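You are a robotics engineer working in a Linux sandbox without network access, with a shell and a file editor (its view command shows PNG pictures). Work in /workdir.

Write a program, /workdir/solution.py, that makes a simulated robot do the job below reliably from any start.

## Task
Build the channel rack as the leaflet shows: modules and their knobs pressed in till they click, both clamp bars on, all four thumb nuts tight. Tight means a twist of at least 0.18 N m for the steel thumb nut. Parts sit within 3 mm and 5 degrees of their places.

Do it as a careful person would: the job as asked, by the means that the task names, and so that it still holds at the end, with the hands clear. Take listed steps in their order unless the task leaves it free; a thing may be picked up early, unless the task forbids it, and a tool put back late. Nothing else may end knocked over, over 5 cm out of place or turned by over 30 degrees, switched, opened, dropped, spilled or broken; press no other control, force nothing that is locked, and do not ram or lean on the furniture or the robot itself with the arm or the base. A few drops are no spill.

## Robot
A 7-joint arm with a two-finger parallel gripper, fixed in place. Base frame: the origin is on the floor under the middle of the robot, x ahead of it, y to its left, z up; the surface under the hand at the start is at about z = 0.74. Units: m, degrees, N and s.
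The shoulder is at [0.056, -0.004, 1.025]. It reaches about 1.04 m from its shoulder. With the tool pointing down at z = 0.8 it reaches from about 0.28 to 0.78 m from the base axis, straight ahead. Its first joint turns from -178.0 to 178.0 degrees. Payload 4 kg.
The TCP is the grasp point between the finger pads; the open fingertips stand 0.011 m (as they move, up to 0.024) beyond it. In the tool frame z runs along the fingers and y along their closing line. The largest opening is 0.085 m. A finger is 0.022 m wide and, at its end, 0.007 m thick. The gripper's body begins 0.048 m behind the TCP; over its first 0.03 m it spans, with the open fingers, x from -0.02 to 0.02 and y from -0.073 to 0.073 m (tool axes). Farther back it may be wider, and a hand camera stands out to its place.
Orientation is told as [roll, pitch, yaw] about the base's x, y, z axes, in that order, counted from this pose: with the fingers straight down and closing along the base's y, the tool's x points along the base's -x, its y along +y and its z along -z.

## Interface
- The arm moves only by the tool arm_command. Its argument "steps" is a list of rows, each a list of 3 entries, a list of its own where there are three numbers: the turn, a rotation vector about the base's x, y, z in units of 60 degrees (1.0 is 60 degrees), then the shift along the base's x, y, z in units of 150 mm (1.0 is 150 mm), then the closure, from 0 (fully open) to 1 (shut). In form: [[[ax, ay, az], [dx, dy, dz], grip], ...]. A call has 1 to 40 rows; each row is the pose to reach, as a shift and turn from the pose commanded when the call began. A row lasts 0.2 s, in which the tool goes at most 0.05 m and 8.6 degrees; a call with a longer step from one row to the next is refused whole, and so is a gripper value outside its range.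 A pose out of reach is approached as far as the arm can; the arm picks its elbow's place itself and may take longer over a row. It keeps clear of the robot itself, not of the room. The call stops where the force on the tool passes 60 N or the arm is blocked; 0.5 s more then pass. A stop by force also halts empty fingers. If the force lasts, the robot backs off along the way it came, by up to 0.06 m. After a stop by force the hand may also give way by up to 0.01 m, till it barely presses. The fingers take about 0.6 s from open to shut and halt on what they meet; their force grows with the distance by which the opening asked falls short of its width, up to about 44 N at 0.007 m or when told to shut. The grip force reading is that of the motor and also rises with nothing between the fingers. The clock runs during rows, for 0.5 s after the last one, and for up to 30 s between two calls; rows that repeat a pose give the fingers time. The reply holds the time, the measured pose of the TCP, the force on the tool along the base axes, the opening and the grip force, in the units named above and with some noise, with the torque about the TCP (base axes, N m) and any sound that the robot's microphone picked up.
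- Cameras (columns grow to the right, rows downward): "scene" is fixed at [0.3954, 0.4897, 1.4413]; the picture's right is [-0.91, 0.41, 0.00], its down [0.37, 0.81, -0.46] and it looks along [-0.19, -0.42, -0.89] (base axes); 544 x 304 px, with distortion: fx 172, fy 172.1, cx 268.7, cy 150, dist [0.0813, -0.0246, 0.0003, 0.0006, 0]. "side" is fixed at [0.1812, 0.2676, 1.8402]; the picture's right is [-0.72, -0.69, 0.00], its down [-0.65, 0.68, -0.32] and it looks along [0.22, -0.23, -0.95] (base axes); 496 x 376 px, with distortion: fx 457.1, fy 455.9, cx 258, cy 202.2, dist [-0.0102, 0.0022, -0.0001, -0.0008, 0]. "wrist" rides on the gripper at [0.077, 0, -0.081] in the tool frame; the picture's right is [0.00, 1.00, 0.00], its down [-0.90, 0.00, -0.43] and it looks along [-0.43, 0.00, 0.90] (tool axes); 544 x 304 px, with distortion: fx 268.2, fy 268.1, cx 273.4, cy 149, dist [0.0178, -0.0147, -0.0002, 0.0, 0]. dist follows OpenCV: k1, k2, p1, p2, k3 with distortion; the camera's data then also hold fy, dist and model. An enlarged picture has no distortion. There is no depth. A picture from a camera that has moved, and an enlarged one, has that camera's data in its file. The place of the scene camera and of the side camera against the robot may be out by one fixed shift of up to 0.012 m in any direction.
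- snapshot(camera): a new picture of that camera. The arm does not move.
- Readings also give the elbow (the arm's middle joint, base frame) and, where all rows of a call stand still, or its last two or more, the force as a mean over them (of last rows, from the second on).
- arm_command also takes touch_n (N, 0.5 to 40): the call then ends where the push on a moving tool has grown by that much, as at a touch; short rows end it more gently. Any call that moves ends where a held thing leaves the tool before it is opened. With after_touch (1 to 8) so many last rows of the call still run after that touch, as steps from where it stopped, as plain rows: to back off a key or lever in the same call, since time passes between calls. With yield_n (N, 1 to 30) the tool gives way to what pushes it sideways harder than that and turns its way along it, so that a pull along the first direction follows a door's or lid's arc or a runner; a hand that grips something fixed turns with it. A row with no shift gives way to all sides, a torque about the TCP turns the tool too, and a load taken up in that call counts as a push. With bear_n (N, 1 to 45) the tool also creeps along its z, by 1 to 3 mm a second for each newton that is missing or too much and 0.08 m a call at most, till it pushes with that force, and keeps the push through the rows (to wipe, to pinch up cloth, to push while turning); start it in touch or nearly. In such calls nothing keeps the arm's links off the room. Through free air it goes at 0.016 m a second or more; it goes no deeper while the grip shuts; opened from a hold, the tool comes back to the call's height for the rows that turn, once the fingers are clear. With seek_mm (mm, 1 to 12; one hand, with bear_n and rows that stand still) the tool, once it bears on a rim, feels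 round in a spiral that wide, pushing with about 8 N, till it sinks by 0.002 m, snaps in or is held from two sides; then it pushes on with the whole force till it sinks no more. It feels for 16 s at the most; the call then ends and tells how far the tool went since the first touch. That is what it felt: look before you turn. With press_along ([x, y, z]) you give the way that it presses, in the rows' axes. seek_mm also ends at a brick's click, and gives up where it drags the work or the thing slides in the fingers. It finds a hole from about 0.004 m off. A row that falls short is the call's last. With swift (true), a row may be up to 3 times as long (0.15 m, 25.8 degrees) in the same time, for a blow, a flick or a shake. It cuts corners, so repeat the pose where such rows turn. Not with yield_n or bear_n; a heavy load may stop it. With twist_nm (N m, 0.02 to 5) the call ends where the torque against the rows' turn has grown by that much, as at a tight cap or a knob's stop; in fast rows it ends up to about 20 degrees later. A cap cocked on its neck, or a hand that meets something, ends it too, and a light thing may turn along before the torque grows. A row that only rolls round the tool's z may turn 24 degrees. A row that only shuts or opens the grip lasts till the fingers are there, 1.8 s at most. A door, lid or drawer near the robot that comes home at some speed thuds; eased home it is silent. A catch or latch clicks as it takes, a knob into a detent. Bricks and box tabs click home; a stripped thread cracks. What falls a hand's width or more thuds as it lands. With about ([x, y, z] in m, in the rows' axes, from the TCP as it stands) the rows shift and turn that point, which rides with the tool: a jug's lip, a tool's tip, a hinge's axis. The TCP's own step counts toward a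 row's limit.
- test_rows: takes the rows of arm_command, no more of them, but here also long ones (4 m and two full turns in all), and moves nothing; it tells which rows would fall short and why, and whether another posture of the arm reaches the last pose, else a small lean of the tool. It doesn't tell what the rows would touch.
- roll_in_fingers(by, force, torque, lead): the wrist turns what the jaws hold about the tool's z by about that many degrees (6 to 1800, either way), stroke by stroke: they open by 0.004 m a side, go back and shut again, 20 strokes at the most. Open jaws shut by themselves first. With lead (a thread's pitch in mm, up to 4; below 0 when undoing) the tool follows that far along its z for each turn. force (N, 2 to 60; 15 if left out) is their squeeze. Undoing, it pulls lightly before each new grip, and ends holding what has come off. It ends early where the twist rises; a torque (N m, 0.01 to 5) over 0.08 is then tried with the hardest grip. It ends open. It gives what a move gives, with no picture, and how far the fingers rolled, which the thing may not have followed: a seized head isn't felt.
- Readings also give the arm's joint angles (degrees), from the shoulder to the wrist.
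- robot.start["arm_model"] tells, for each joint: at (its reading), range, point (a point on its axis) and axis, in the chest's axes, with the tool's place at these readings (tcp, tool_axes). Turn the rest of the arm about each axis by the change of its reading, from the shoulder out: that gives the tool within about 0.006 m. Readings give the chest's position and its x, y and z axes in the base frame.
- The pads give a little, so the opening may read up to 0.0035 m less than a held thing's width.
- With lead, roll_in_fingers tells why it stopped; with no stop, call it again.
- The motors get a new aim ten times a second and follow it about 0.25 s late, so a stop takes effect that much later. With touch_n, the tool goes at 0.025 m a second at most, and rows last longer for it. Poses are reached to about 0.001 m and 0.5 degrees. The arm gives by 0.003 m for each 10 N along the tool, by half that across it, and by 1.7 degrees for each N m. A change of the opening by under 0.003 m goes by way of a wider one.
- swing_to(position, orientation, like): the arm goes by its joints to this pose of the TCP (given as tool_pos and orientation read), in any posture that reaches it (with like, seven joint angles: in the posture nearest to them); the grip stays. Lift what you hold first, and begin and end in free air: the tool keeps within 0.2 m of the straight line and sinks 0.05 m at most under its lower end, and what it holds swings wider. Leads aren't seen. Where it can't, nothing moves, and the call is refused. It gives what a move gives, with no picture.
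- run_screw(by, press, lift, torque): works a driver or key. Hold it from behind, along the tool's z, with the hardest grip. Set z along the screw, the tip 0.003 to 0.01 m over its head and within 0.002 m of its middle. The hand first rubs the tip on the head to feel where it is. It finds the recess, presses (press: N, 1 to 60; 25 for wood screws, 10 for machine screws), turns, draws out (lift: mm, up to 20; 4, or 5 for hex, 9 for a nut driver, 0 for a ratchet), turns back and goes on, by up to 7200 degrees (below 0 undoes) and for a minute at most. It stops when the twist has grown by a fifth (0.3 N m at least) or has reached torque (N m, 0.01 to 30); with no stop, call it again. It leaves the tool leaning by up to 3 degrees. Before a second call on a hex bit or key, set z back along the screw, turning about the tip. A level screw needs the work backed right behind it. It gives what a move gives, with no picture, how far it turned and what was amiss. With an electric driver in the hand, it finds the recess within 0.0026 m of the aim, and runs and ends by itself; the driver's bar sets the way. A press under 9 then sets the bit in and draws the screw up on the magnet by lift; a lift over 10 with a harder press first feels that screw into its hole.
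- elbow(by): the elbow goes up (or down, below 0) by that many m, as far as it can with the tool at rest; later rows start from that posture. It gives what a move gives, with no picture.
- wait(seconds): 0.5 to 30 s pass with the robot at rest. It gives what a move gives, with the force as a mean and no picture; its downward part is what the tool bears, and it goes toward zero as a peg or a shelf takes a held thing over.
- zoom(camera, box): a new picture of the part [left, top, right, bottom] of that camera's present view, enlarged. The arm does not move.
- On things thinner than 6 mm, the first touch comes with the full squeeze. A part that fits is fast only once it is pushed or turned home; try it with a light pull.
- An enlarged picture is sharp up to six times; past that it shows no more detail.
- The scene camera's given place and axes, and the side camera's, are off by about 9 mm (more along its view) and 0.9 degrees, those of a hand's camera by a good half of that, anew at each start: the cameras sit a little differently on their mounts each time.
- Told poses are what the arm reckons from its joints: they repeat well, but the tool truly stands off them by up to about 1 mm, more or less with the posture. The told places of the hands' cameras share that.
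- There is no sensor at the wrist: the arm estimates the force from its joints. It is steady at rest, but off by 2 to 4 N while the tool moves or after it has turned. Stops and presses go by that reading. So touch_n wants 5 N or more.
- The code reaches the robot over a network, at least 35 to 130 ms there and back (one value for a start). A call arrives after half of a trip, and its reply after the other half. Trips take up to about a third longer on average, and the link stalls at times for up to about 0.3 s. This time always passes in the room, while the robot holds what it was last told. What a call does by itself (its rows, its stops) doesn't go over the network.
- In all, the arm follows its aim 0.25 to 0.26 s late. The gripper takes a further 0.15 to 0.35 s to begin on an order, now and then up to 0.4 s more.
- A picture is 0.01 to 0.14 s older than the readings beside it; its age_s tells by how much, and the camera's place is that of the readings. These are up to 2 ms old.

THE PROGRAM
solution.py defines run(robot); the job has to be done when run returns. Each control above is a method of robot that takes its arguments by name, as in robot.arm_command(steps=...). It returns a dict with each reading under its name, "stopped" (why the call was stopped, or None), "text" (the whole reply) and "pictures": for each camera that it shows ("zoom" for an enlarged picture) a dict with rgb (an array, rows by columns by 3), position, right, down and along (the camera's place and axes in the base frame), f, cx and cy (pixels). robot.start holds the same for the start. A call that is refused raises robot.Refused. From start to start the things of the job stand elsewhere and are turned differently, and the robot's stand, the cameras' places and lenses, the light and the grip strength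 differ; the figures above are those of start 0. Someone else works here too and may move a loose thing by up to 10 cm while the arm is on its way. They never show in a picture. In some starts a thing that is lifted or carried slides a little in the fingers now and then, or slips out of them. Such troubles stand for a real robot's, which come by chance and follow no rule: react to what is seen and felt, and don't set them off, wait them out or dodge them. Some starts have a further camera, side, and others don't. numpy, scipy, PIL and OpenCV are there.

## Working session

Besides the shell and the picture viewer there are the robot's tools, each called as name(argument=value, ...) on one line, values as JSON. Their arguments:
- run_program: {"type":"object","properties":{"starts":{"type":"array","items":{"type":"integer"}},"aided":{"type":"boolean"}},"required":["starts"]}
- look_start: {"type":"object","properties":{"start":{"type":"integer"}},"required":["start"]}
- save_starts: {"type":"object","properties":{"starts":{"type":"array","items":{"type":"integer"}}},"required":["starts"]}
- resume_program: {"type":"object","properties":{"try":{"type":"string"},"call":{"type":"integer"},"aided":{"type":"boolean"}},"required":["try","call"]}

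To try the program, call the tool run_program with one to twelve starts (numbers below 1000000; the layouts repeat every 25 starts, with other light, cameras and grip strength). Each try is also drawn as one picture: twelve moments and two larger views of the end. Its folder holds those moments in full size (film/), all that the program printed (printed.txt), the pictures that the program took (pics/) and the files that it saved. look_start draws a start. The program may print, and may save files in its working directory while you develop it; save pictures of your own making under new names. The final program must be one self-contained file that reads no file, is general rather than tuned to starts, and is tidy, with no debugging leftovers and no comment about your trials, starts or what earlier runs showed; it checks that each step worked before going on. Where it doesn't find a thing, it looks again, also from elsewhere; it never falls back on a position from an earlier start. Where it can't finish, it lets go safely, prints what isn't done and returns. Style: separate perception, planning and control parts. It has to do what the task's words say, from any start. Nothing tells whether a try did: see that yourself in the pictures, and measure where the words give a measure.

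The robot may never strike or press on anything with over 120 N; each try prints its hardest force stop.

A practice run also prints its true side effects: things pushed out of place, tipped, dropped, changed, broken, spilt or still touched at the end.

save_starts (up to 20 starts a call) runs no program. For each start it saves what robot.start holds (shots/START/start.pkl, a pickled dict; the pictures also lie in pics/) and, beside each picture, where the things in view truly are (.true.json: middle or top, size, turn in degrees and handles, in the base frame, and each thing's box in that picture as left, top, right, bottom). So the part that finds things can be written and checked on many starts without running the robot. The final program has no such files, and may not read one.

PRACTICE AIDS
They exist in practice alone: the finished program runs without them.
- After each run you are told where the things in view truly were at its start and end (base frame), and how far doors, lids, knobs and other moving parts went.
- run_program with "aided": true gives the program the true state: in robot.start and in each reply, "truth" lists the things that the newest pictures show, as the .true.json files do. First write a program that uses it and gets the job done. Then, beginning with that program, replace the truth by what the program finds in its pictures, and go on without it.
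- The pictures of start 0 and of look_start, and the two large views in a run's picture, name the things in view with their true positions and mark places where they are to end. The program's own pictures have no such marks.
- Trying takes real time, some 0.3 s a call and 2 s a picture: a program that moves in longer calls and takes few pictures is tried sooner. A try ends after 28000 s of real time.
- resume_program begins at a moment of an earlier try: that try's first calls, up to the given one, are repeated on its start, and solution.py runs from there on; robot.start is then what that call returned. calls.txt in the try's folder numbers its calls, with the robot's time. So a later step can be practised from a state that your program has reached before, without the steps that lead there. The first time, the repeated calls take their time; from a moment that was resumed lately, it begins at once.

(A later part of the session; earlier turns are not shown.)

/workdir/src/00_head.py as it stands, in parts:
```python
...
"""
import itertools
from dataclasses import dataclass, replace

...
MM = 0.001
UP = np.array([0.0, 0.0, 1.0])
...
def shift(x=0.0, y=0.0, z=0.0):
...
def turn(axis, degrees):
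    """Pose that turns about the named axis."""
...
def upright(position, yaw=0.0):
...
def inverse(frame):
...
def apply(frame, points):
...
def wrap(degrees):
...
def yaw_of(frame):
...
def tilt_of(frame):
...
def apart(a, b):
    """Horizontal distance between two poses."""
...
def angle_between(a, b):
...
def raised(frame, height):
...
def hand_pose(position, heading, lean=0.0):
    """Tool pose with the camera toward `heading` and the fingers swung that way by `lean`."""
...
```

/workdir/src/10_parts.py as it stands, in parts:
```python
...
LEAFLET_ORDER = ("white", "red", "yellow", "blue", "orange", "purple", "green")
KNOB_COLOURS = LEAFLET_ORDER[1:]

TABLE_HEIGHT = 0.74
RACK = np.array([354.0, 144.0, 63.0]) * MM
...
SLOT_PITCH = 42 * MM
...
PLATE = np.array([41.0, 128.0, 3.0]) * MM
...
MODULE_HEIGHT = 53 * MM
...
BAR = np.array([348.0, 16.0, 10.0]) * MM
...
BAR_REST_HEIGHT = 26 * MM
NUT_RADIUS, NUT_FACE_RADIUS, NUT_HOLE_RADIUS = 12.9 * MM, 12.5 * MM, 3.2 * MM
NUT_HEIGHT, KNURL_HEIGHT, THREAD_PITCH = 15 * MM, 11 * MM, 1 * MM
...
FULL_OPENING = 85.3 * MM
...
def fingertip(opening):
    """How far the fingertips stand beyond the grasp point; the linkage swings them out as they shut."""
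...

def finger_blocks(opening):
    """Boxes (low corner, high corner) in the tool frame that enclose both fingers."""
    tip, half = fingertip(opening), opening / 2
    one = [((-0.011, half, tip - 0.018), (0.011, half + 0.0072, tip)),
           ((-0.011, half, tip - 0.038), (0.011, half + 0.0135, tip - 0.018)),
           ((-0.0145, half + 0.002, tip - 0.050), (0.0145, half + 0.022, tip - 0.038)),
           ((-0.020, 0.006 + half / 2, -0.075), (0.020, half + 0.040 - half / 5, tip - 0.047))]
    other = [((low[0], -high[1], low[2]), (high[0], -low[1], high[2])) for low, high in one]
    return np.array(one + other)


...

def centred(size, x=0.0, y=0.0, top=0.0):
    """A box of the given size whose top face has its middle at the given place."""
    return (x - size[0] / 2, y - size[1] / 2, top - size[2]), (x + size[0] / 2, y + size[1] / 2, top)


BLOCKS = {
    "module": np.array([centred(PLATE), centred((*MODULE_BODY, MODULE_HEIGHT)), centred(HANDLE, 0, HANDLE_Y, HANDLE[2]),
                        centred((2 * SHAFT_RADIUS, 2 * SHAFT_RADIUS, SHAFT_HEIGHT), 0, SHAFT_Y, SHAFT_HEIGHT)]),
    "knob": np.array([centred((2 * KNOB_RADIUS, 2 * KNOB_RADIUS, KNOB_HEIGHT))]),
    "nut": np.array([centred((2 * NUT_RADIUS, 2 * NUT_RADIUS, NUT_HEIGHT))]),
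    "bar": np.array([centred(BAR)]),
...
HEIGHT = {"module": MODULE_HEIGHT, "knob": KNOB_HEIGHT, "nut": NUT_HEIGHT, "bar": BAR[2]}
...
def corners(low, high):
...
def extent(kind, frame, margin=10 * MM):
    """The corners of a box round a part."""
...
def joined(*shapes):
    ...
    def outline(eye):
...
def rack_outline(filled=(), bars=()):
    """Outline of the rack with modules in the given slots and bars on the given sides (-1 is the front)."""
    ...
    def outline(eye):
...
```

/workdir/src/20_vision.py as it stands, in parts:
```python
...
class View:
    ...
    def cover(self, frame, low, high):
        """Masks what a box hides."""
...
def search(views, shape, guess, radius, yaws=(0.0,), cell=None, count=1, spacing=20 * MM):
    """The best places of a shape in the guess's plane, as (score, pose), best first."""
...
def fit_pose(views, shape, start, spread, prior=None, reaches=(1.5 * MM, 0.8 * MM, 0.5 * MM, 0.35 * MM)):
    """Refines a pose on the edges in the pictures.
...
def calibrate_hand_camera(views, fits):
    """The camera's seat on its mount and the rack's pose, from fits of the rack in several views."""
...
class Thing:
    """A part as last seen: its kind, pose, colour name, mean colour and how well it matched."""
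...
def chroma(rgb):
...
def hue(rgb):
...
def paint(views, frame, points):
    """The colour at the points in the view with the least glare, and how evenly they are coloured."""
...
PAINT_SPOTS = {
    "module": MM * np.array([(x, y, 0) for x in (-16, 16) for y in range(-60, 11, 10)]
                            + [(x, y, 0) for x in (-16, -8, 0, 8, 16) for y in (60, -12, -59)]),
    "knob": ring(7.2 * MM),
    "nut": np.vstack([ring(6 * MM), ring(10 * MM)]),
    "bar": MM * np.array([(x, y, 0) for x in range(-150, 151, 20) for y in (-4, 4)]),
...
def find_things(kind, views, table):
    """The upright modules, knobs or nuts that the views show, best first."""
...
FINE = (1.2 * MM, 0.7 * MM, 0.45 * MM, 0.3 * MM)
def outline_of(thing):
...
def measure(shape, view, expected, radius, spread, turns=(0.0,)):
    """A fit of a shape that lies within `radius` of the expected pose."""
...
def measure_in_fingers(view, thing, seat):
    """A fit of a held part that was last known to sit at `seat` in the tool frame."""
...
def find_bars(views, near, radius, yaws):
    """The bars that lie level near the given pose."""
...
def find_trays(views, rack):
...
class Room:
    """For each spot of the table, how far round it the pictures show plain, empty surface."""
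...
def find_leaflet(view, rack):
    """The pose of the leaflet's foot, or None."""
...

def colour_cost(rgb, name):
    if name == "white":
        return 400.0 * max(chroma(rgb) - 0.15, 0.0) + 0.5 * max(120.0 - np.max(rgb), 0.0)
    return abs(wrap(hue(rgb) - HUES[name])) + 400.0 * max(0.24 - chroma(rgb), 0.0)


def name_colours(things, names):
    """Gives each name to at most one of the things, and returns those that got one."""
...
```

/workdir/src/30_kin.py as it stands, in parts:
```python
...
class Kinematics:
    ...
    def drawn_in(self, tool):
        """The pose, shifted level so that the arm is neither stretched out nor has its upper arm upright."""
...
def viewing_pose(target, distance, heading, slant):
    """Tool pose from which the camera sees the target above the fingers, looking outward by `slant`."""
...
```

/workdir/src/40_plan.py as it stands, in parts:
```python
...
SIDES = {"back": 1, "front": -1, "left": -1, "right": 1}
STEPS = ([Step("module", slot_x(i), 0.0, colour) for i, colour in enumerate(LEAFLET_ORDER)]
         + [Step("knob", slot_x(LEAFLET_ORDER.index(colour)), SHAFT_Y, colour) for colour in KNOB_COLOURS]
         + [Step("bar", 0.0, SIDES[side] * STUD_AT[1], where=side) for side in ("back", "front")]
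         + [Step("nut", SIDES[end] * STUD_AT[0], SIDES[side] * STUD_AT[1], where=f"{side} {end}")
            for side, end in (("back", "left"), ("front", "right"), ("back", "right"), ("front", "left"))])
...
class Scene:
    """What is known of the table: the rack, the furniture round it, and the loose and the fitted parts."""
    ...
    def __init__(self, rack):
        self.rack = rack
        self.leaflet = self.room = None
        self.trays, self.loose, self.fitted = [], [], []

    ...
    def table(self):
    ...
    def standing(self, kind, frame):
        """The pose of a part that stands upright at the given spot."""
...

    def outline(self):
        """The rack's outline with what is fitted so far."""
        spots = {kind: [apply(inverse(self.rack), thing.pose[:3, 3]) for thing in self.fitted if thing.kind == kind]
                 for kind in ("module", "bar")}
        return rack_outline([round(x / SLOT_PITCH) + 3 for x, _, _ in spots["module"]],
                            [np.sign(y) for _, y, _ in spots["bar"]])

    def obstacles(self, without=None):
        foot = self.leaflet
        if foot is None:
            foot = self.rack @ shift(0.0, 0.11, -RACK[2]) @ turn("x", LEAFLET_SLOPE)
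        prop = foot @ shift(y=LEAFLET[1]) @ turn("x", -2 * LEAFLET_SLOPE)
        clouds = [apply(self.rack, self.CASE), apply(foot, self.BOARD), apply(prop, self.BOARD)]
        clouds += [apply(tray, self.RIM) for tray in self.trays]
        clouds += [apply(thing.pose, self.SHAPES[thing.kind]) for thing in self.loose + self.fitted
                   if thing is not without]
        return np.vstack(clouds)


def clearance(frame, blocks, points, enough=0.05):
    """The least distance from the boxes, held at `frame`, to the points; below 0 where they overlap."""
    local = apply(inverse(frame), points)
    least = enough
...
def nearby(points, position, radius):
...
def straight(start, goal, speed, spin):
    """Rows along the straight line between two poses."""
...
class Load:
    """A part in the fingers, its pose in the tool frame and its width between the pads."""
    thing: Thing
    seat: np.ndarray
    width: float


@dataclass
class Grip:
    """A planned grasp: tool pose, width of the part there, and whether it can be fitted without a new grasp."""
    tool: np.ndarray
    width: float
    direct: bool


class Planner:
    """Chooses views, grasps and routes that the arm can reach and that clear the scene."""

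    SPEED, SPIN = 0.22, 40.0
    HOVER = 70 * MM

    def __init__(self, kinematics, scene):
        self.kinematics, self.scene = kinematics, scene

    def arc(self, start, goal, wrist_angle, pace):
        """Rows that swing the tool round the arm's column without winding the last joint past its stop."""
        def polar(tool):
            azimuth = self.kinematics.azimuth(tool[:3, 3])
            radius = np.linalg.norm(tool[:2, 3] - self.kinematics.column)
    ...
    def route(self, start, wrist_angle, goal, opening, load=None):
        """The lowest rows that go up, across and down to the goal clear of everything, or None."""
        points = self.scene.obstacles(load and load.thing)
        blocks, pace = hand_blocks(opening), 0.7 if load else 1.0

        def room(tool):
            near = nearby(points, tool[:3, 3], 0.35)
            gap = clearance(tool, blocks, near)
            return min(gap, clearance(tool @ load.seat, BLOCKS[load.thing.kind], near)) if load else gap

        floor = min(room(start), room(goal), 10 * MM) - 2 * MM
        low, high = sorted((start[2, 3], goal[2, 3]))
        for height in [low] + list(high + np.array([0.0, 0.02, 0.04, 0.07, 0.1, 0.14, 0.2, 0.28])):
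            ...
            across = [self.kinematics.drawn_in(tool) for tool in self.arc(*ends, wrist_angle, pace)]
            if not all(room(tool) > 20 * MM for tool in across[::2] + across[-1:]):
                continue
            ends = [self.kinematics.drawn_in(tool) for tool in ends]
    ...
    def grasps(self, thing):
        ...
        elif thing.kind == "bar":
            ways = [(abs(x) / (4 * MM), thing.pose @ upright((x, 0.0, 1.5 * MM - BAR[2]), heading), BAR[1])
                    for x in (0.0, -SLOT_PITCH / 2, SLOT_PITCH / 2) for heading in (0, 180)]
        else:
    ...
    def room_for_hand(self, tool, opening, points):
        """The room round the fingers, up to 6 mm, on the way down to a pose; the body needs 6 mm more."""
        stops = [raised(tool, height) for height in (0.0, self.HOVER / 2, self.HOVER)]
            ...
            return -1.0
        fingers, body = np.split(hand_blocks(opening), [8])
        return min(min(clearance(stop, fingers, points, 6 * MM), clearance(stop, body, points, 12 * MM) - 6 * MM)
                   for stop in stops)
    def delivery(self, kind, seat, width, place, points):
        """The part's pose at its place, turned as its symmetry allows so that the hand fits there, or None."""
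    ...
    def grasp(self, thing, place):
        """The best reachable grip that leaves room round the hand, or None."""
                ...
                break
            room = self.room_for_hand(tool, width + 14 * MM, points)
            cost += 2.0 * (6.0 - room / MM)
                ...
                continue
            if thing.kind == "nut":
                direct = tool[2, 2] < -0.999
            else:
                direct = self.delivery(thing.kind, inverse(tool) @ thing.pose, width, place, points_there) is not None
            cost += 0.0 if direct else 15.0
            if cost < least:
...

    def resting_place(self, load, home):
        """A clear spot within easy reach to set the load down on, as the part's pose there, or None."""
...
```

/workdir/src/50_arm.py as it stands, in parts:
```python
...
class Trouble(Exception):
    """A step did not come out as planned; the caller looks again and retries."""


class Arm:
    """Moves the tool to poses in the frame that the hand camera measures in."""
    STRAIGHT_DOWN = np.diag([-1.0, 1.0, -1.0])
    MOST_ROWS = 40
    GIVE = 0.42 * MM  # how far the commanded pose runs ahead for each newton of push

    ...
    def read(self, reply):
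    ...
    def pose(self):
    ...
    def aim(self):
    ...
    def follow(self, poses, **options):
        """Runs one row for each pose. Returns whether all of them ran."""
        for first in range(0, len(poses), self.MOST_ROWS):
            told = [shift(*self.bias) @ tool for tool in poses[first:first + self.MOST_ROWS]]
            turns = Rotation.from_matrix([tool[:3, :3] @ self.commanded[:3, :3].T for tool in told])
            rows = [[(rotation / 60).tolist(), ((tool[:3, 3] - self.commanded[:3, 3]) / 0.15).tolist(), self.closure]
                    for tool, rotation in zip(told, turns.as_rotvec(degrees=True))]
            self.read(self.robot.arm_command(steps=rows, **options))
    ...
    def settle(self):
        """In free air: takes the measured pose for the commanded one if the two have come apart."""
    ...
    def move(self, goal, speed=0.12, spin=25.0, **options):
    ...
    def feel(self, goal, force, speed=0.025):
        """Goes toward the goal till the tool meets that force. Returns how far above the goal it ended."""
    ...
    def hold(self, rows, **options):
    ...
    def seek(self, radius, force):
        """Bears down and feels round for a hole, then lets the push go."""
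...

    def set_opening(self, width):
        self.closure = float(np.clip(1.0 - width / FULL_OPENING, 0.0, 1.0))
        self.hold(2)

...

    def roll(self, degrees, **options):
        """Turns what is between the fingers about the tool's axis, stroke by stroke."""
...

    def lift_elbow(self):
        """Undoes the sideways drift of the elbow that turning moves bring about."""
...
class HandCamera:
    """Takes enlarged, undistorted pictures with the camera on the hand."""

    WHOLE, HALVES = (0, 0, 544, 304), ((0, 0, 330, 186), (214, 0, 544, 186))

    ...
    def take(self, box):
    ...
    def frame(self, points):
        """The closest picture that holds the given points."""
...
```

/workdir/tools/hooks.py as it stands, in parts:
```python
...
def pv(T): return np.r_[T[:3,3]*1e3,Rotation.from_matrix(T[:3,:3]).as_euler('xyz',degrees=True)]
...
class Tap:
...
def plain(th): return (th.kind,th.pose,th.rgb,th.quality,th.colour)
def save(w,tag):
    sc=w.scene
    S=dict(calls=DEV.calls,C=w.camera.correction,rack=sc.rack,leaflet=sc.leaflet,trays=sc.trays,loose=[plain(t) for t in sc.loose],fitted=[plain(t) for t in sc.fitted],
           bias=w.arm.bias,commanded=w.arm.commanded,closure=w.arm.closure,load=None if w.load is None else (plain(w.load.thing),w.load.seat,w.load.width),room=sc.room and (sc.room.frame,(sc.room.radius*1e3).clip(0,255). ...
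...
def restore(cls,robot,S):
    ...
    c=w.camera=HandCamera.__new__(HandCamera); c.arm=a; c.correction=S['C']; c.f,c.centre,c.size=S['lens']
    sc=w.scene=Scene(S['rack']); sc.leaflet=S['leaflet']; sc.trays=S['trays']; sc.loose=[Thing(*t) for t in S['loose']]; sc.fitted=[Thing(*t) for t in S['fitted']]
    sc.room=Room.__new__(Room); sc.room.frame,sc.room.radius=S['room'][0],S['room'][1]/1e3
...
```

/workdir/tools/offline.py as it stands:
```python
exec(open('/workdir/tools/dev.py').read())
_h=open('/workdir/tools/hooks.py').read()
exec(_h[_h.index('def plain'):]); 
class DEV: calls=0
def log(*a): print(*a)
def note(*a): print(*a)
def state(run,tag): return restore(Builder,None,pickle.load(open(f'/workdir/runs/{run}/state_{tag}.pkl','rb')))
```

```bash
cd /workdir; python3 - <<'E'
p='src/10_parts.py'; s=open(p).read()
a=s.index('def finger_blocks'); b=s.index('def centred')
s=s[:a]+'''def both_sides(blocks):
    return np.array(blocks + [((low[0], -high[1], low[2]), (high[0], -low[1], high[2])) for low, high in blocks])


def finger_blocks(opening):
    """Boxes (low corner, high corner) in the tool frame that enclose both fingers."""
    tip, half = fingertip(opening), opening / 2
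    return both_sides([((-0.011, half, tip - 0.018), (0.011, half + 0.0072, tip)),
                       ((-0.011, half, tip - 0.038), (0.011, half + 0.0135, tip - 0.018)),
                       ((-0.0145, half + 0.002, tip - 0.046), (0.0145, half + 0.022, tip - 0.038)),
                       ((-0.020, 0.006 + half / 2, -0.075), (0.020, half + 0.033, tip - 0.045))])


def body_blocks(opening):
    """Boxes for the rest of the hand: finger links, palm, camera and wrist."""
    tip, half = fingertip(opening), opening / 2
    links = both_sides([((-0.020, 0.0, -0.095), (0.020, 0.046 + 0.55 * half, tip - 0.062)),
                        ((-0.020, 0.0, -0.095), (0.020, 0.064 + 0.1 * half, tip - 0.080))])
    return np.concatenate([links, [((-0.038, -0.048, -0.170), (0.038, 0.048, -0.075)),
                                   ((0.035, -0.065, -0.135), (0.110, 0.065, -0.060)),
                                   ((-0.055, -0.055, -0.360), (0.055, 0.055, -0.170))]])


def hand_blocks(opening):
    return np.concatenate([finger_blocks(opening), body_blocks(opening)])


'''+s[b:]
s=s.replace("KNOB_COLOURS = LEAFLET_ORDER[1:]\n","KNOB_COLOURS = LEAFLET_ORDER[1:]\n")
open(p,'w').write(s)

p='src/40_plan.py'; s=open(p).read()
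s=s.replace("self.trays, self.loose, self.fitted = [], [], []","self.trays, self.loose, self.fitted = [], [], {}")
a=s.index('    def outline(self):'); b=s.index('    def obstacles')
s=s[:a]+'''    def outline(self):
        """The rack's outline with what is fitted so far."""
        return rack_outline([LEAFLET_ORDER.index(step.colour) for step in self.fitted if step.kind == "module"],
                            [SIDES[step.where] for step in self.fitted if step.kind == "bar"])

    def parts(self):
        return self.loose + list(self.fitted.values())

    def unaccounted(self, kind):
        """The colours of the parts of a kind that are neither fitted nor known to lie somewhere."""
        colours = [step.colour for step in STEPS if step.kind == kind]
        for thing in self.parts():
            if thing.kind == kind:
                colours.remove(thing.colour)
        return colours

    def move_rack(self, rack):
        self.rack = rack
        for step, thing in self.fitted.items():
            thing.pose = self.place(step)

'''+s[b:]
s=s.replace('''for thing in self.loose + self.fitted
                   if thing is not without]''','''for thing in self.parts() if thing is not without]''')
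s=s.replace('''    """A part in the fingers, its pose in the tool frame and its width between the pads."""
    thing: Thing
    seat: np.ndarray
    width: float
''','''    """A part in the fingers, its pose in the tool frame and its width between the pads.

    The part's own pose stays that of the spot it was taken from.
    """
    thing: Thing
    seat: np.ndarray
    width: float


def squared(seat, width):
    """How a part sits once the shutting pads have turned it square to themselves."""
    pads = shift(z=fingertip(width) - 5 * MM)
    return pads @ turn("x", -np.degrees(np.arcsin(seat[1, 2]))) @ inverse(pads) @ seat
''')
s=s.replace("    HOVER = 70 * MM\n","    HOVER, CRUISE = 80 * MM, 92 * MM\n    GAP = 14 * MM\n")
s=s.replace('''        floor = min(room(start), room(goal), 10 * MM) - 2 * MM
''','''        def lowest(tool):
            ends = [extent(load.thing.kind, tool @ load.seat, 0.0)] if load else []
            return min(points[:, 2].min() for points in ends + [apply(tool, finger_blocks(opening)[:, 1])])

        floor = min(room(start), room(goal), 10 * MM) - 2 * MM
        cruise = self.scene.table + self.CRUISE if apart(start, goal) > 0.03 else 0.0
''')
s=s.replace("if not all(room(tool) > 20 * MM for tool in across[::2] + across[-1:]):","if not all(lowest(tool) > cruise and room(tool) > 20 * MM for tool in across[::2] + across[-1:]):")
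s=s.replace('"""The lowest rows that go up, across and down to the goal clear of everything, or None."""','''"""The lowest rows that go up, across and down to the goal clear of everything, or None.

        The way across lies higher than a module stands, since loose parts may have been moved.
        """''')
s=s.replace('''            ways = [(abs(x) / (4 * MM), thing.pose @ upright((x, 0.0, 1.5 * MM - BAR[2]), heading), BAR[1])
                    for x in (0.0, -SLOT_PITCH / 2, SLOT_PITCH / 2) for heading in (0, 180)]''','''            ways = [(abs(x) / (4 * MM) + abs(roll) / 2, thing.pose @ shift(x, 0.0, 1.5 * MM - BAR[2]) @ turn("x", roll)
                     @ shift(z=abs(roll) * 0.15 * MM) @ turn("z", heading), BAR[1])
                    for x in (0.0, -SLOT_PITCH / 2, SLOT_PITCH / 2) for heading in (0, 180) for roll in range(-12, 13, 6)]''')
s=s.replace('''        """The room round the fingers, up to 6 mm, on the way down to a pose; the body needs 6 mm more."""''','''        """The room round the fingers, up to 6 mm, on the way down to a pose; the body needs 4 mm more."""''')
s=s.replace('''        fingers, body = np.split(hand_blocks(opening), [8])
        return min(min(clearance(stop, fingers, points, 6 * MM), clearance(stop, body, points, 12 * MM) - 6 * MM)''','''        fingers, body = finger_blocks(opening), body_blocks(opening)
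        return min(min(clearance(stop, fingers, points, 6 * MM), clearance(stop, body, points, 10 * MM) - 4 * MM)''')
s=s.replace("room = self.room_for_hand(tool, width + 14 * MM, points)","room = self.room_for_hand(tool, width + self.GAP, points)")
s=s.replace('''            if thing.kind == "nut":
                direct = tool[2, 2] < -0.999
            else:
                direct = self.delivery(thing.kind, inverse(tool) @ thing.pose, width, place, points_there) is not None
''','''            seat = squared(inverse(tool) @ thing.pose, width)
            direct = self.delivery(thing.kind, seat, width, place, points_there) is not None
''')
s=s.replace('''    def resting_place(self''','''    def nut_grip(self, nut, heading):
        """Tool pose that stands squarely on the axis of a nut, with the pads round its knurl."""
        return hand_pose(nut[:3, 3] + (fingertip(2 * NUT_RADIUS) - KNURL_HEIGHT + MM) * UP, heading)

    def sweep(self, nut, opening, without):
        """The first heading and the angle of the longest clockwise stroke that clears the scene, or None."""
        points = nearby(self.scene.obstacles(without), nut[:3, 3], 0.35)
        headings = self.kinematics.azimuth(nut[:3, 3]) + np.arange(147.0, -148.0, -21.0)
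        tools = [self.nut_grip(nut, heading) for heading in headings]
        rooms = [-1.0 if self.kinematics.posture(tool) is None else self.room_for_hand(tool, opening, points)
                 for tool in tools]
        for count in (9, 7, 5, 4):
            firsts = sorted(range(len(headings) - count + 1), key=lambda i: abs(2 * i + count - len(headings)))
            for first in firsts:
                if min(rooms[first:first + count]) > 1.0 * MM:
                    return headings[first], 21.0 * (count - 1)
        return None

    def resting_place(self''')
open(p,'w').write(s)

p='src/50_arm.py'; s=open(p).read()
s=s.replace('''    def set_opening(self, width):''','''    def roll(self, goal, **options):
        """Sets the tool on the goal's axis, then rolls it round that axis to the goal."""
        angle = wrap(yaw_of(goal) - yaw_of(self.aim))
        count = int(np.ceil(abs(angle) / self.ROLL_STEP))
        return self.follow([goal @ turn("z", rest) for rest in np.linspace(angle, 0.0, count + 1)], **options)

    def set_opening(self, width):''')
a=s.index('    def roll(self, degrees'); b=s.index('    def lift_elbow')
s=s[:a]+s[b:]
s=s.replace("    MOST_ROWS = 40\n","    MOST_ROWS, ROLL_STEP = 40, 22.0\n")
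s=s.replace('''        """Runs one row for each pose. Returns whether all of them ran."""
        for first in range(0, len(poses), self.MOST_ROWS):
            told = [shift(*self.bias) @ tool for tool in poses[first:first + self.MOST_ROWS]]
''','''        """Runs one row for each pose. Returns whether all of them ran."""
        while poses:
            told = [shift(*self.bias) @ tool for tool in poses[:self.MOST_ROWS]]
            told = told[:1] + list(itertools.takewhile(lambda tool: angle_between(self.commanded, tool) < 172.0, told[1:]))
            poses = poses[len(told):]
''')
s=s.replace('''    """A step did not come out as planned; the caller looks again and retries."""
''','''    """A step did not come out as planned; the caller looks again and retries."""
''')
open(p,'w').write(s)
E
cat > src/60_job.py <<'E'
class Surveyor:
    """Gets about the table, looks at things and keeps the scene up to date."""

    # Place along the rack, distance, heading and slant of the views that calibrate the hand camera.
    CALIBRATION_VIEWS = ((0.0, 0.42, 0, 0), (-0.11, 0.22, 0, -5), (0.11, 0.22, 0, -5), (0.03, 0.27, 90, -20),
                         (0.0, 0.30, 150, 10), (0.0, 0.26, -40, 20), (0.0, 0.28, -90, -15), (0.0, 0.30, -140, -25))
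    # Rounds of spots in the rack's frame to look at; each later round sees the table from elsewhere.
    ROUNDS = (((0.0, 0.15), (-0.38, 0.15), (-0.38, -0.02), (-0.38, -0.19), (0.0, -0.17), (0.38, -0.19), (0.38, -0.02),
               (0.38, 0.17)),
              ((0.5, 0.25), (0.55, 0.06), (0.5, -0.12), (0.22, -0.24), (0.25, -0.08), (0.25, 0.1), (0.0, 0.08),
               (-0.25, 0.1), (-0.25, -0.08), (-0.22, -0.24), (-0.5, -0.12), (-0.55, 0.06), (-0.5, 0.25)))

    def __init__(self, robot):
        self.arm = Arm(robot)
        self.camera = HandCamera(self.arm)
        self.kinematics = self.arm.kinematics
        self.scene = self.planner = self.load = None

    def travel(self, goal):
        """Goes to the goal clear of everything. If the arm runs into its own limits, it unwinds and goes on."""
        arm = self.arm
        for _ in range(2):
            rows = self.planner.route(arm.aim, arm.joints[6], goal, arm.opening, self.load)
            if rows is not None and arm.follow(rows):
                arm.settle()
                posture = self.kinematics.posture(goal)
                if posture is not None and posture[2] == 0.0 and abs(arm.joints[2]) > 22.0:
                    arm.lift_elbow()
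                return
            if rows is not None and arm.stopped:
                raise Trouble("the arm stopped on its way")
            self.unwind(goal)
        raise Trouble("the arm can't get there")

    def unwind(self, goal):
        """Rises clear of the table and takes the arm's plainest posture on the goal's side."""
        note("UNWIND", self.arm.joints)
        arm, recess = self.arm, self.planner.recess(goal)
        height = max(self.scene.table + 0.24 - arm.aim[2, 3], 0.0)
        arm.move(self.kinematics.drawn_in(raised(arm.aim, height)))
        if not arm.swing(recess, self.kinematics.posture(recess)):
            arm.lift_elbow()

    def look_from(self, target, distance, headings, slants):
        """Brings the camera to bear on the target. Returns whether it got there."""
        tool = self.planner.view(target, distance, headings, slants, self.arm.opening)
        if tool is None:
            return False
        self.travel(tool)
        return True

    def find_rack(self):
        free = Planner(self.kinematics, None)
        for azimuth in (-20.0, 10.0, -50.0, 40.0, -80.0):
            middle = upright((*self.kinematics.column, TABLE_HEIGHT + RACK[2]), azimuth) @ upright((0.52, 0, 0), -90.0)
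            tool = viewing_pose(middle[:3, 3], 0.5, azimuth, 0.0)
            above = raised(self.arm.aim, tool[2, 3] - self.arm.aim[2, 3])
            self.arm.follow(straight(self.arm.aim, above, free.SPEED, free.SPIN)
                            + free.arc(above, tool, self.arm.joints[6], 1.0))
            rack = find_rack(self.camera.take(HandCamera.WHOLE), rack_outline(), middle)
            if rack is not None:
                self.scene = Scene(rack)
                self.planner = Planner(self.kinematics, self.scene)
                return
        raise Trouble("the rack is not in sight")

    def calibrate(self):
        """Measures the rack from all round, which also shows how the camera sits on the hand."""
        views, fits = [], []
        for x, distance, heading, slant in self.CALIBRATION_VIEWS:
            rack, back = self.scene.rack, self.scene.back
            if not self.look_from(apply(rack, (x, 0, 0)), distance, (back + heading, back + 0.8 * heading),
                                  (slant, slant / 2, 0, 10, -10)):
                continue
            view = self.camera.frame(apply(rack, corners((-0.2, -0.1, 0), (0.2, 0.1, 0))))
            _, start = search([view], rack_outline(), rack, 25 * MM, np.arange(-3.0, 3.1))[0]
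            fit = fit_pose([view], rack_outline(), start, (20, 20, 10, 1.5, 1.5, 3),
                           reaches=np.array([3, 2, 1.5, 0.8, 0.5, 0.35]) * MM)
            if fit.support > 0.7:
                views.append(view)
                fits.append(fit)
                if len(fits) == 1:
                    self.scene.rack = upright(fit.pose[:3, 3], yaw_of(fit.pose))
        if len(fits) < 4:
            raise Trouble("too few good views of the rack")
        self.camera.correction, self.scene.rack, misfit = calibrate_hand_camera(views, fits)
        note("calibrated", len(fits), misfit * 100)

    def look_round(self, spots):
        """Pictures of the given spots, with the rack masked."""
        scene, views = self.scene, []
        for x, y in spots:
            target = apply(scene.rack, (x, y, -0.05))
            azimuth = self.kinematics.azimuth(target)
            headings = (scene.back, scene.back + wrap(azimuth - scene.back) / 2, azimuth)
            if self.look_from(target, 0.45, headings, (0, 10, -10, 20, -20, 30, -30, 40)):
                views += [self.without_rack(self.camera.take(box)) for box in HandCamera.HALVES]
        return views

    def without_rack(self, view):
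        view.cover(self.scene.rack, *centred(RACK))
        return self.mask(view)

    def mask(self, view):
        """Masks what the load and the fitted parts hide in a view."""
        if self.load:
            for low, high in BLOCKS[self.load.thing.kind]:
                view.cover(view.tool @ self.load.seat, low - 1.5 * MM, high + 1.5 * MM)
        for thing in self.scene.fitted.values():
            for low, high in BLOCKS[thing.kind][2:] if thing.kind == "module" else BLOCKS[thing.kind]:
                view.cover(thing.pose, low - MM, high + MM)
        return view

    def fit_rack(self, view):
        return fit_pose([self.mask(view)], self.scene.outline(), self.scene.rack, (2, 2, 0.5, 0.2, 0.2, 0.5))

    def check_colour(self, thing):
        """Looks aslant at a part whose colour glare has washed out."""
        azimuth = self.kinematics.azimuth(thing.pose[:3, 3])
        for heading, slant in ((0, 45), (70, 45), (-70, 45), (0, -40)):
            if not washed_out(thing.rgb):
                return
            if self.look_from(thing.pose[:3, 3], 0.32, azimuth + heading + np.array([0, 25, -25]), (slant, 0.75 * slant)):
                rgb, _ = paint([self.camera.frame(extent(thing.kind, thing.pose))], thing.pose, PAINT_SPOTS[thing.kind])
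                note("colour", thing.kind, thing.rgb, rgb)
                thing.rgb = max(thing.rgb, rgb, key=chroma)

    def take_in(self, kind, views):
        """Adds those parts of a kind to the scene that the views show and that were not accounted for."""
        scene = self.scene
        wanted = scene.unaccounted(kind)
        if not wanted:
            return
        if kind == "bar":
            found = find_bars(views, scene.rack @ shift(0.0, -0.16, BAR_REST_HEIGHT - RACK[2]), 0.12,
                              np.arange(-14.0, 14.1, 0.5))
        else:
            found = [replace(thing, pose=scene.standing(kind, thing.pose)) for thing in find_things(kind, views, scene.table)]
        found = [thing for thing in found
                 if all(apart(thing.pose, known.pose) > 15 * MM for known in scene.loose if known.kind == kind)]
        if any(wanted):
            for thing in found:
                self.check_colour(thing)
            found = name_colours(found, wanted)
        scene.loose += found[:len(wanted)]
        note("found", kind, len(found), "of", len(wanted))

    def explore(self):
        """Finds the rack, the furniture round it and all parts."""
        self.find_rack()
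        self.calibrate()
        scene, views = self.scene, []
        if self.look_from(apply(scene.rack, (0.0, 0.25, 0.05)), 0.5, [scene.back], (30, 40, 20)):
            scene.leaflet = find_leaflet(self.camera.take(HandCamera.WHOLE), scene.rack)
        for spots in self.ROUNDS:
            views += self.look_round(spots)
            scene.trays, scene.room, scene.loose = find_trays(views, scene.rack), Room(views, scene.rack), []
            for kind in BLOCKS:
                self.take_in(kind, views)
            note("survey", len(scene.trays), len(scene.loose), scene.leaflet is not None)
            if len(scene.trays) == 2 and len(scene.loose) == len(STEPS):
                return

    def search_near(self, kind, spot):
        """Looks for a missing part round a spot."""
        target = np.r_[spot[:2], self.scene.table + HEIGHT[kind]]
        azimuth, views = self.kinematics.azimuth(target), []
        for distance, turns in ((0.33, (0, 30, -30)), (0.36, (70, 45, 20)), (0.36, (-70, -45, -20))):
            if self.scene.unaccounted(kind) and self.look_from(target, distance, azimuth + np.array(turns),
                                                               (0, 10, -10, 20, 30, 40)):
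                views += [self.without_rack(self.camera.take(box)) for box in (HandCamera.WHOLE, HandCamera.MIDDLE)]
                self.take_in(kind, views)

    def locate(self, step):
        """The loose part for a step. If none is known, it looks over the whole table again."""
        scene, views = self.scene, []
        for spots in self.ROUNDS + (None,):
            things = [thing for thing in scene.loose if (thing.kind, thing.colour) == (step.kind, step.colour)]
            if things:
                return min(things, key=lambda thing: apart(thing.pose, scene.place(step)))
            if spots:
                views += self.look_round(spots)
                self.take_in(step.kind, views)
        raise Impasse("it is nowhere to be seen")


class Handler(Surveyor):
    """Picks parts up, carries them and sets them down."""

    # How far a standing part may differ from what is expected (mm and degrees), and the turns to search.
    LEEWAY = {"module": ((5, 5, 0.5, 0.7, 0.7, 4), np.arange(-6.0, 6.1, 2.0)),
              "knob": ((5, 5, 0.3, 0.01, 0.01, 0.01), (0.0,)),
              "nut": ((5, 5, 0.3, 0.01, 0.01, 0.01), (0.0,)),
              "bar": ((0.01, 5, 0.3, 0.01, 0.01, 1), (-1.0, 0.0, 1.0))}

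    def look_closely(self, thing):
        """Measures a part from above it."""
        view = self.camera.frame(extent(thing.kind, thing.pose, 20 * MM))
        radius = (0.0, 3 * MM) if thing.kind == "bar" else 12 * MM
        fit = measure(outline_of(thing), view, thing.pose, radius, *self.LEEWAY[thing.kind])
        note("close look", thing, fit, thing.pose)
        if fit.support < 0.6:
            raise Mislaid("it is not where it was seen", thing)
        thing.pose = upright(fit.pose[:3, 3], yaw_of(fit.pose)) if tilt_of(fit.pose) < 3.0 else fit.pose

    def measure_bar(self, thing):
        """Measures a bar against the rack, in one picture that shows both its holes and the studs."""
        scene = self.scene
        middle = (thing.pose[:3, 3] + scene.rack[:3, 3]) / 2
        if not self.look_from(middle, 0.27, [scene.back], (0, 10, -10, -20, 20, -30)):
            raise Trouble("there is no view of it")
        view = self.camera.frame(np.vstack([extent("bar", thing.pose, 25 * MM), apply(scene.rack, corners(*centred(RACK)))]))
        bar = measure(bar_outline, view, thing.pose, 10 * MM, (5, 5, 1, 0.01, 0.2, 2), np.arange(-2.0, 2.1, 0.5))
        rack = self.fit_rack(view)
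        note("bar look", thing, bar, thing.pose)
        note("bar rack", None, rack, scene.rack)
        if bar.support < 0.7:
            raise Mislaid("it is not where it was seen", thing)
        seen = scene.rack @ inverse(rack.pose) @ bar.pose
        thing.pose = upright((*seen[:2, 3], thing.pose[2, 3]), yaw_of(seen))

    def pick(self, thing, place):
        """Takes the part between the fingers and lifts it. Returns the grip."""
        arm = self.arm
        if thing.kind == "bar":
            self.measure_bar(thing)
        for _ in range(3):
            grip, before = self.planner.grasp(thing, place), thing.pose
            if grip is None:
                raise Mislaid("there is no way to grasp it", thing)
            arm.prepare_opening(grip.width + Planner.GAP)
            self.travel(raised(grip.tool, Planner.HOVER))
            self.look_closely(thing)
            if apart(before, thing.pose) < 5 * MM:
                break
        tool = thing.pose @ inverse(before) @ grip.tool
        arm.move(raised(tool, 26 * MM))
        if arm.feel(tool, 7.0) > 3 * MM:
            raise Mislaid("the fingers met something", thing)
        arm.set_opening(0.0)
        if abs(arm.opening - grip.width) > 4 * MM:
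            raise Mislaid("the fingers missed it", thing)
        self.load = Load(thing, squared(inverse(arm.pose) @ thing.pose, grip.width), grip.width)
        note("gripped", thing, pv(self.load.seat), arm.opening, tilt_of(tool @ turn("x", 180)))
        if not arm.move(raised(arm.aim, 25 * MM), speed=0.06):
            raise Trouble("it did not come along")
        return grip

    def holding(self):
        return self.load is not None and abs(self.arm.opening - self.load.width) < 5 * MM

    def check_load(self):
        """Measures how the part sits in the fingers. Returns how far any corner of it has shifted."""
        load = self.load
        if not self.holding():
            raise Trouble("it has left the fingers")
        view = self.camera.frame(extent(load.thing.kind, self.arm.pose @ load.seat, 14 * MM))
        fit = measure_in_fingers(view, load.thing, load.seat)
        note("in hand", load.thing, fit, view.tool @ load.seat)
        if fit.support < 0.6:
            raise Trouble("it is not seen in the fingers")
        before, load.seat = load.seat, inverse(view.tool) @ fit.pose
        return np.linalg.norm(extent(load.thing.kind, before) - extent(load.thing.kind, load.seat), axis=1).max()

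    def lower(self, goal, force, speed=0.025):
        """Brings the load toward the goal till it meets that force. Returns how far above the goal it ended."""
        left = self.arm.feel(goal @ inverse(self.load.seat), force, speed)
        if not self.holding():
            raise Trouble("it has left the fingers")
        return left

    def let_go(self):
        """Opens the fingers a little and draws them straight up."""
        load, self.load = self.load, None
        load.thing.pose = self.arm.pose @ load.seat
        self.arm.set_opening(load.width + 9 * MM)
        self.arm.move(raised(self.arm.aim, Planner.HOVER))

    def set_down(self, home):
        """Stands the load on a free spot where it can be taken with a better grip, or else where it came from."""
        thing = self.load.thing
        place = None if thing.kind == "bar" else self.planner.resting_place(self.load, home)
        place = thing.pose if place is None else place
        self.travel(raised(place, 25 * MM) @ inverse(self.load.seat))
        with contextlib.suppress(Trouble):
            self.check_load()
        self.arm.move(raised(place, 8 * MM) @ inverse(self.load.seat), speed=0.05)
        self.lower(raised(place, -12 * MM), 6.0, speed=0.012)
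        self.let_go()
        thing.pose = upright((*thing.pose[:2, 3], place[2, 3]), yaw_of(thing.pose))
        if thing.kind != "bar":
            thing.pose = self.scene.standing(thing.kind, thing.pose)
        note("set down", thing, pv(thing.pose))

    def back_off(self):
        """Draws the hand straight up from whatever it was doing; empty fingers open first."""
        arm = self.arm
        if not self.holding():
            arm.set_opening(min(arm.opening + 9 * MM, FULL_OPENING))
        height = self.scene.table + 0.19 - arm.aim[2, 3]
        if height > 0.0:
            arm.move(raised(arm.aim, min(height, Planner.HOVER)), speed=0.06)
E
cat > src/70_build.py <<'E'


class Builder(Handler):
    """Fits the parts to the rack, step by step, and checks each step."""

    ATTEMPTS = 8
    NUT_OPENING, SNUG_TWIST = 2 * NUT_RADIUS + 8 * MM, 0.26

    def fetch(self, step):
        """Gets the step's part into the fingers, held so that it can be fitted."""
        for _ in range(3):
            if self.pick(self.locate(step), self.scene.place(step)).direct:
                return
            self.set_down(self.scene.place(step))
        raise Trouble("no grip on it suits its place")

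    def sight(self, step, place):
        """Corrects a pose on the rack by what the camera sees of the rack from here."""
        scene = self.scene
        if step.kind == "knob":
            expected = scene.rack @ shift(step.x, 0.0, PLATE[2])
            view = self.mask(self.camera.frame(extent("knob", place, 25 * MM)))
            fit = measure(joined(dial_outline, plate_outline), view, expected, 3 * MM, (2, 2, 0.2, 0.1, 0.1, 0.3))
        else:
            expected, fit = scene.rack, self.fit_rack(self.camera.take(HandCamera.WHOLE))
        note("rack", None, fit, expected)
        if fit.support < 0.5:
            raise Trouble("the rack is not where it was seen")
        seen = fit.pose @ inverse(expected) @ place
        return upright(seen[:3, 3], yaw_of(seen))

    def approach(self, step, height):
        """Holds the load above its place and measures both. Returns the part's pose when it is home."""
        load, scene = self.load, self.scene
        for _ in range(3):
            place = self.planner.delivery(step.kind, load.seat, load.width, scene.place(step), scene.obstacles(load.thing))
            if place is None:
                raise Trouble("there is no room for the hand at the rack")
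            self.travel(raised(place, height) @ inverse(load.seat))
            if self.check_load() < 5 * MM:
                break
        home = self.sight(step, place)
        self.arm.sounds = ""
        return home

    def clicked(self):
        return "snap" in self.arm.sounds or "click" in self.arm.sounds

    def height_over(self, home):
        return (self.arm.pose @ self.load.seat)[2, 3] - home[2, 3]

    def fit_module(self, step):
        """Feeds the module in with its foot swung forward, past the connector, and presses till it clicks."""
        home = self.approach(step, MODULE_HEIGHT + 22 * MM)
        self.arm.move(raised(home, 54 * MM) @ inverse(self.load.seat), speed=0.05)
        left = self.lower(raised(home, 38 * MM), 10.0)
        note("entered", left, self.arm.force)
        if left > 9 * MM:
            self.arm.seek(3 * MM, 10.0)
            note("sought", self.height_over(home))
            if self.height_over(home) > 49 * MM:
                raise Trouble("it does not enter its slot")
        for y, swing in ((-0.3, 1.5), (-0.6, 3.0), (-1.5, 1.5)):
            tilted = home @ shift(0.0, y * MM, -17 * MM) @ turn("x", -swing) @ shift(z=17 * MM)
            self.lower(raised(tilted, 20 * MM), 13.0)
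            left = self.lower(raised(tilted, 7 * MM), 11.0)
            note("inner", y, swing, left, self.arm.force)
            if left < 2 * MM:
                break
        self.lower(raised(home, -8 * MM), 15.0)
        note("pressed", self.height_over(home), self.arm.sounds.strip(), self.arm.force)
        for _ in range(2):
            if not self.clicked() and self.height_over(home) < 4 * MM:
                self.lower(raised(home, -16 * MM), 14.0, speed=0.012)
                note("pressed harder", self.height_over(home), self.arm.sounds.strip(), self.arm.force)
        if not self.clicked():
            raise Trouble("it did not click")
        return home

    def fit_knob(self, step):
        home = self.approach(step, 40 * MM)
        self.arm.move(raised(home, 14 * MM) @ inverse(self.load.seat), speed=0.04)
        self.lower(raised(home, -8 * MM), 7.0, speed=0.012)
        note("entered", self.height_over(home), self.arm.sounds.strip(), self.arm.force)
        if not self.clicked():
            self.arm.seek(2.5 * MM, 14.0)
            note("sought", self.height_over(home), self.arm.sounds.strip())
        if not self.clicked():
            raise Trouble("it did not click")
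        return home

    def fit_bar(self, step):
        home = self.approach(step, 55 * MM)
        self.arm.move(raised(home, 28 * MM) @ inverse(self.load.seat), speed=0.04)
        self.lower(raised(home, -6 * MM), 7.0, speed=0.012)
        self.check_load()
        note("lowered", self.height_over(home), self.arm.force)
        if self.height_over(home) > 2 * MM:
            self.arm.seek(5 * MM, 10.0)
            self.check_load()
            note("sought", self.height_over(home))
        if self.height_over(home) > 2 * MM:
            raise Trouble("it does not go onto the studs")
        return home

    def fit_nut(self, step):
        """Sets the nut on its stud, where it sinks as far as the start of the thread."""
        home = self.approach(step, 45 * MM)
        self.arm.move(raised(home, 17 * MM) @ inverse(self.load.seat), speed=0.04)
        self.lower(home, 6.0, speed=0.012)
        note("lowered", self.height_over(home), self.arm.force)
        if self.height_over(home) > 10 * MM:
            self.arm.seek(2.5 * MM, 10.0)
            note("sought", self.height_over(home))
        if not 4 * MM < self.height_over(home) < 10 * MM:
            raise Trouble("it does not go onto the stud")
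        return raised(home, self.height_over(home))

    def fit(self, step):
        """Fits the load, lets go and looks whether it has stayed in its place."""
        thing = self.load.thing
        home = {"module": self.fit_module, "knob": self.fit_knob, "bar": self.fit_bar, "nut": self.fit_nut}[step.kind](step)
        self.let_go()
        view = self.camera.frame(extent(step.kind, home))
        radius = (0.0, 3 * MM) if step.kind == "bar" else 3 * MM
        fit = measure(outline_of(thing), view, home, radius, (2, 2, 0.3, 0.1, 0.1, 0.5))
        note("seated", thing, fit, home)
        if not self.clicked() and (fit.support < 0.5 or apart(fit.pose, home) > 2.5 * MM):
            raise Mislaid("it has not stayed in its place", thing)
        thing.pose = self.scene.place(step)
        self.scene.loose.remove(thing)
        self.scene.fitted[step] = thing

    def gauge_nut(self, step):
        """Looks at a nut on its stud. Returns its pose when home and how far above that it still is."""
        place = self.scene.place(step)
        heading = self.scene.back
        self.arm.prepare_opening(self.NUT_OPENING)
        self.travel(self.planner.nut_grip(raised(place, 32 * MM), heading))
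        home = self.sight(step, place)
        view = self.camera.frame(extent("nut", raised(home, 4 * MM), 14 * MM))
        fit = max((fit_pose([view], nut_outline, raised(home, height), (0.3, 0.3, 2, 0.01, 0.01, 0.01), reaches=FINE)
                   for height in np.arange(-1.0, 10.0) * MM), key=lambda fit: fit.support)
        note("gauged", self.scene.fitted[step], fit, home)
        if fit.support < 0.6:
            thing = self.scene.fitted.pop(step)
            self.scene.loose.append(thing)
            raise Mislaid("it is not on its stud", thing)
        return upright((*fit.pose[:2, 3], home[2, 3])), fit.pose[2, 3] - home[2, 3]

    def grip_slips(self, tool):
        """Turns on slowly with the hardest grip. The jaws ride up over a corner only if the nut stays behind."""
        arm, openings = self.arm, []
        arm.roll(tool)
        arm.set_opening(0.0)
        for angle in np.arange(0.0, 43.0, 7.0):
            arm.roll(tool @ turn("z", angle))
            openings.append(arm.opening)
        arm.set_opening(self.NUT_OPENING)
        note("openings", np.array(openings) * 1e3)
        return np.max(openings - np.minimum.accumulate(openings)) > 0.45 * MM

    def tighten(self, step):
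        """Runs the nut down, stroke by stroke, till the twist is reached and the hardest grip slips on it."""
        arm = self.arm
        home, height = self.gauge_nut(step)
        sweep = self.planner.sweep(home, self.NUT_OPENING, self.scene.fitted[step])
        if sweep is None:
            raise Trouble("there is no room to turn it")
        heading, angle = sweep
        note("sweep", wrap(heading - self.scene.back), angle)
        self.travel(self.planner.nut_grip(raised(home, height + 20 * MM), heading))
        if arm.feel(self.planner.nut_grip(raised(home, height), heading), 7.0) > 3 * MM:
            raise Trouble("the fingers met something")
        tight = False
        while not tight and height > -2.5 * THREAD_PITCH:
            tool = self.planner.nut_grip(raised(home, max(height - 0.3 * MM, 0.0)), heading)
            arm.roll(tool)
            arm.set_opening(0.0)
            if abs(arm.opening - 2 * NUT_RADIUS) > 3 * MM:
                raise Trouble("the fingers missed it")
            resisted = not arm.roll(tool @ turn("z", angle), twist_nm=self.SNUG_TWIST)
            height -= THREAD_PITCH * max(abs(wrap(heading - yaw_of(arm.aim))), 45.0) / 360.0
            arm.set_opening(self.NUT_OPENING)
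            tight = resisted and self.grip_slips(tool)
        note("run down", height, tight)
        arm.move(raised(arm.aim, 30 * MM))
        if not tight or self.gauge_nut(step)[1] > 2.5 * MM:
            raise Trouble("it is not tight on the bar")

    def recover(self, step, trouble, attempt):
        """Gets back to a known state after a trouble: a part that is gone is looked for, one that is held is taken anew."""
        mislaid = trouble.thing if isinstance(trouble, Mislaid) else None
        if self.load and not self.holding():
            mislaid = self.load.thing
            mislaid.pose, self.load = self.arm.pose @ self.load.seat, None
            note("LOST", mislaid, pv(mislaid.pose), pv(inverse(self.scene.rack) @ mislaid.pose), self.arm.sounds.strip()[-20:])
        self.back_off()
        if mislaid in self.scene.loose:
            self.scene.loose.remove(mislaid)
            self.search_near(mislaid.kind, mislaid.pose[:3, 3])
        elif self.load and attempt % 2 == 0:
            self.set_down(self.scene.place(step))

    def carry_out(self, step):
        trouble = None
        for attempt in range(self.ATTEMPTS):
            try:
                if trouble:
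                    self.recover(step, trouble, attempt)
                if step not in self.scene.fitted:
                    if self.load is None:
                        self.fetch(step)
                    self.fit(step)
                if step.kind == "nut":
                    self.tighten(step)
                return
            except (Trouble, self.arm.robot.Refused) as error:
                trouble = error
                print(f"{step}: {trouble}")
                note("TROUBLE", step, trouble)
        raise Impasse(f"{self.ATTEMPTS} attempts failed")

    def withdraw(self):
        """Sets down what is still held and takes the hand clear of the table."""
        with contextlib.suppress(Trouble, self.arm.robot.Refused):
            if not self.holding():
                self.load = None
            self.back_off()
            if self.load:
                self.set_down(self.scene.rack)
        with contextlib.suppress(Trouble, self.arm.robot.Refused):
            self.travel(self.planner.recess(self.scene.rack))


def run(robot):
    builder, left = Builder(robot), list(STEPS)
    try:
        builder.explore()
        save(builder, "survey")
        while left:
            builder.carry_out(left[0])
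            save(builder, str(left[0]).replace(" ", ""))
            left.pop(0)
    except (Trouble, Impasse, robot.Refused) as reason:
        print(f"Stopped: {reason}.")
        save(builder, "fail")
    if builder.scene:
        builder.withdraw()
    print("Not done: " + ", ".join(map(str, left)) + "." if left else "The rack is built.")
E
python3 - <<'E'
p='/workdir/src/50_arm.py'; s=open(p).read()
s=s.replace('''class Arm:''','''class Mislaid(Trouble):
    """A part does not lie as it was thought to."""

    def __init__(self, message, thing):
        super().__init__(message)
        self.thing = thing


class Impasse(Exception):
    """The job can't be taken any further."""


class Arm:''')
s=s.replace('''    def set_opening(self, width):
        self.closure = float(np.clip(1.0 - width / FULL_OPENING, 0.0, 1.0))
        self.hold(2)''','''    def prepare_opening(self, width):
        """Sets the opening that the fingers take during the next move."""
        self.closure = float(np.clip(1.0 - width / FULL_OPENING, 0.0, 1.0))

    def set_opening(self, width):
        self.prepare_opening(width)
        self.hold(2)''')
s=s.replace("WHOLE, HALVES = (0, 0, 544, 304), ((0, 0, 330, 186), (214, 0, 544, 186))","WHOLE, MIDDLE, HALVES = (0, 0, 544, 304), (107, 0, 437, 186), ((0, 0, 330, 186), (214, 0, 544, 186))")
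open(p,'w').write(s)
p='/workdir/src/00_head.py'; s=open(p).read()
s=s.replace("import itertools\n","import contextlib\nimport itertools\n"); open(p,'w').write(s)
p='/workdir/src/20_vision.py'; s=open(p).read()
s=s.replace('''def colour_cost(rgb, name):''','''def washed_out(rgb):
    """Whether a warm colour is so bright that its hue can't be trusted."""
    return rgb[0] > 248.0 and chroma(rgb) > 0.1 and 12.0 < hue(rgb) < 70.0


def colour_cost(rgb, name):''')
open(p,'w').write(s)
p='/workdir/tools/hooks.py'; s=open(p).read()
s=s.replace("fitted=[plain(t) for t in sc.fitted]","fitted=[(STEPS.index(k),plain(t)) for k,t in sc.fitted.items()]")
s=s.replace("sc.fitted=[Thing(*t) for t in S['fitted']]","sc.fitted={STEPS[t[0] if len(t)==2 else i]:Thing(*(t[1] if len(t)==2 else t)) for i,t in enumerate(S['fitted'])}")
open(p,'w').write(s)
E
cat > main.py <<'E'


_run=run
def run(robot):
    try: _run(Tap(robot))
    except Exception as e: log(traceback.format_exc()); print(repr(e))
E
cat > exp8.py <<'E'


def run(robot):
  try:
    w=restore(Builder,Tap(robot),STATE); sc=w.scene; arm=w.arm
    for t in sc.loose: t.pose=sc.standing(t.kind,t.pose) if t.kind!='bar' else t.pose
    for step in STEPS:
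        if step not in sc.fitted: w.carry_out(step); save(w,str(step).replace(' ',''))
    w.withdraw()
  except Exception as e:
    log(traceback.format_exc()); print(repr(e))
E
./mk.sh exp8.py runs/020_start18/state_greenknob.pkl; python3 - <<'E'
exec(open('/workdir/tools/offline.py').read())
w=state('020_start18','fail'); sc=w.scene; P=w.planner
th=w.locate(STEPS[13]); t=time.time(); g=P.grasp(th,sc.place(STEPS[13])); print(pv(inverse(sc.rack)@g.tool),g.direct,time.time()-t, pv(squared(inverse(g.tool)@th.pose,g.width)))
for st in STEPS[15:]: print(P.sweep(sc.place(st),0.034,None),sc.back)
E
```

```text
[ -13.85 -118.81  -20.5  -174.     -0.06   -0.49] True 0.1495649814605713 [  0.    -0.62  16.82 180.     0.     0.  ]
(np.float64(98.89560254456066), 168.0) 1.730839659050332
(np.float64(64.25144989358328), 168.0) 1.730839659050332
(np.float64(68.31472152023368), 168.0) 1.730839659050332
(np.float64(102.08278121525348), 168.0) 1.730839659050332resume at call 275
```

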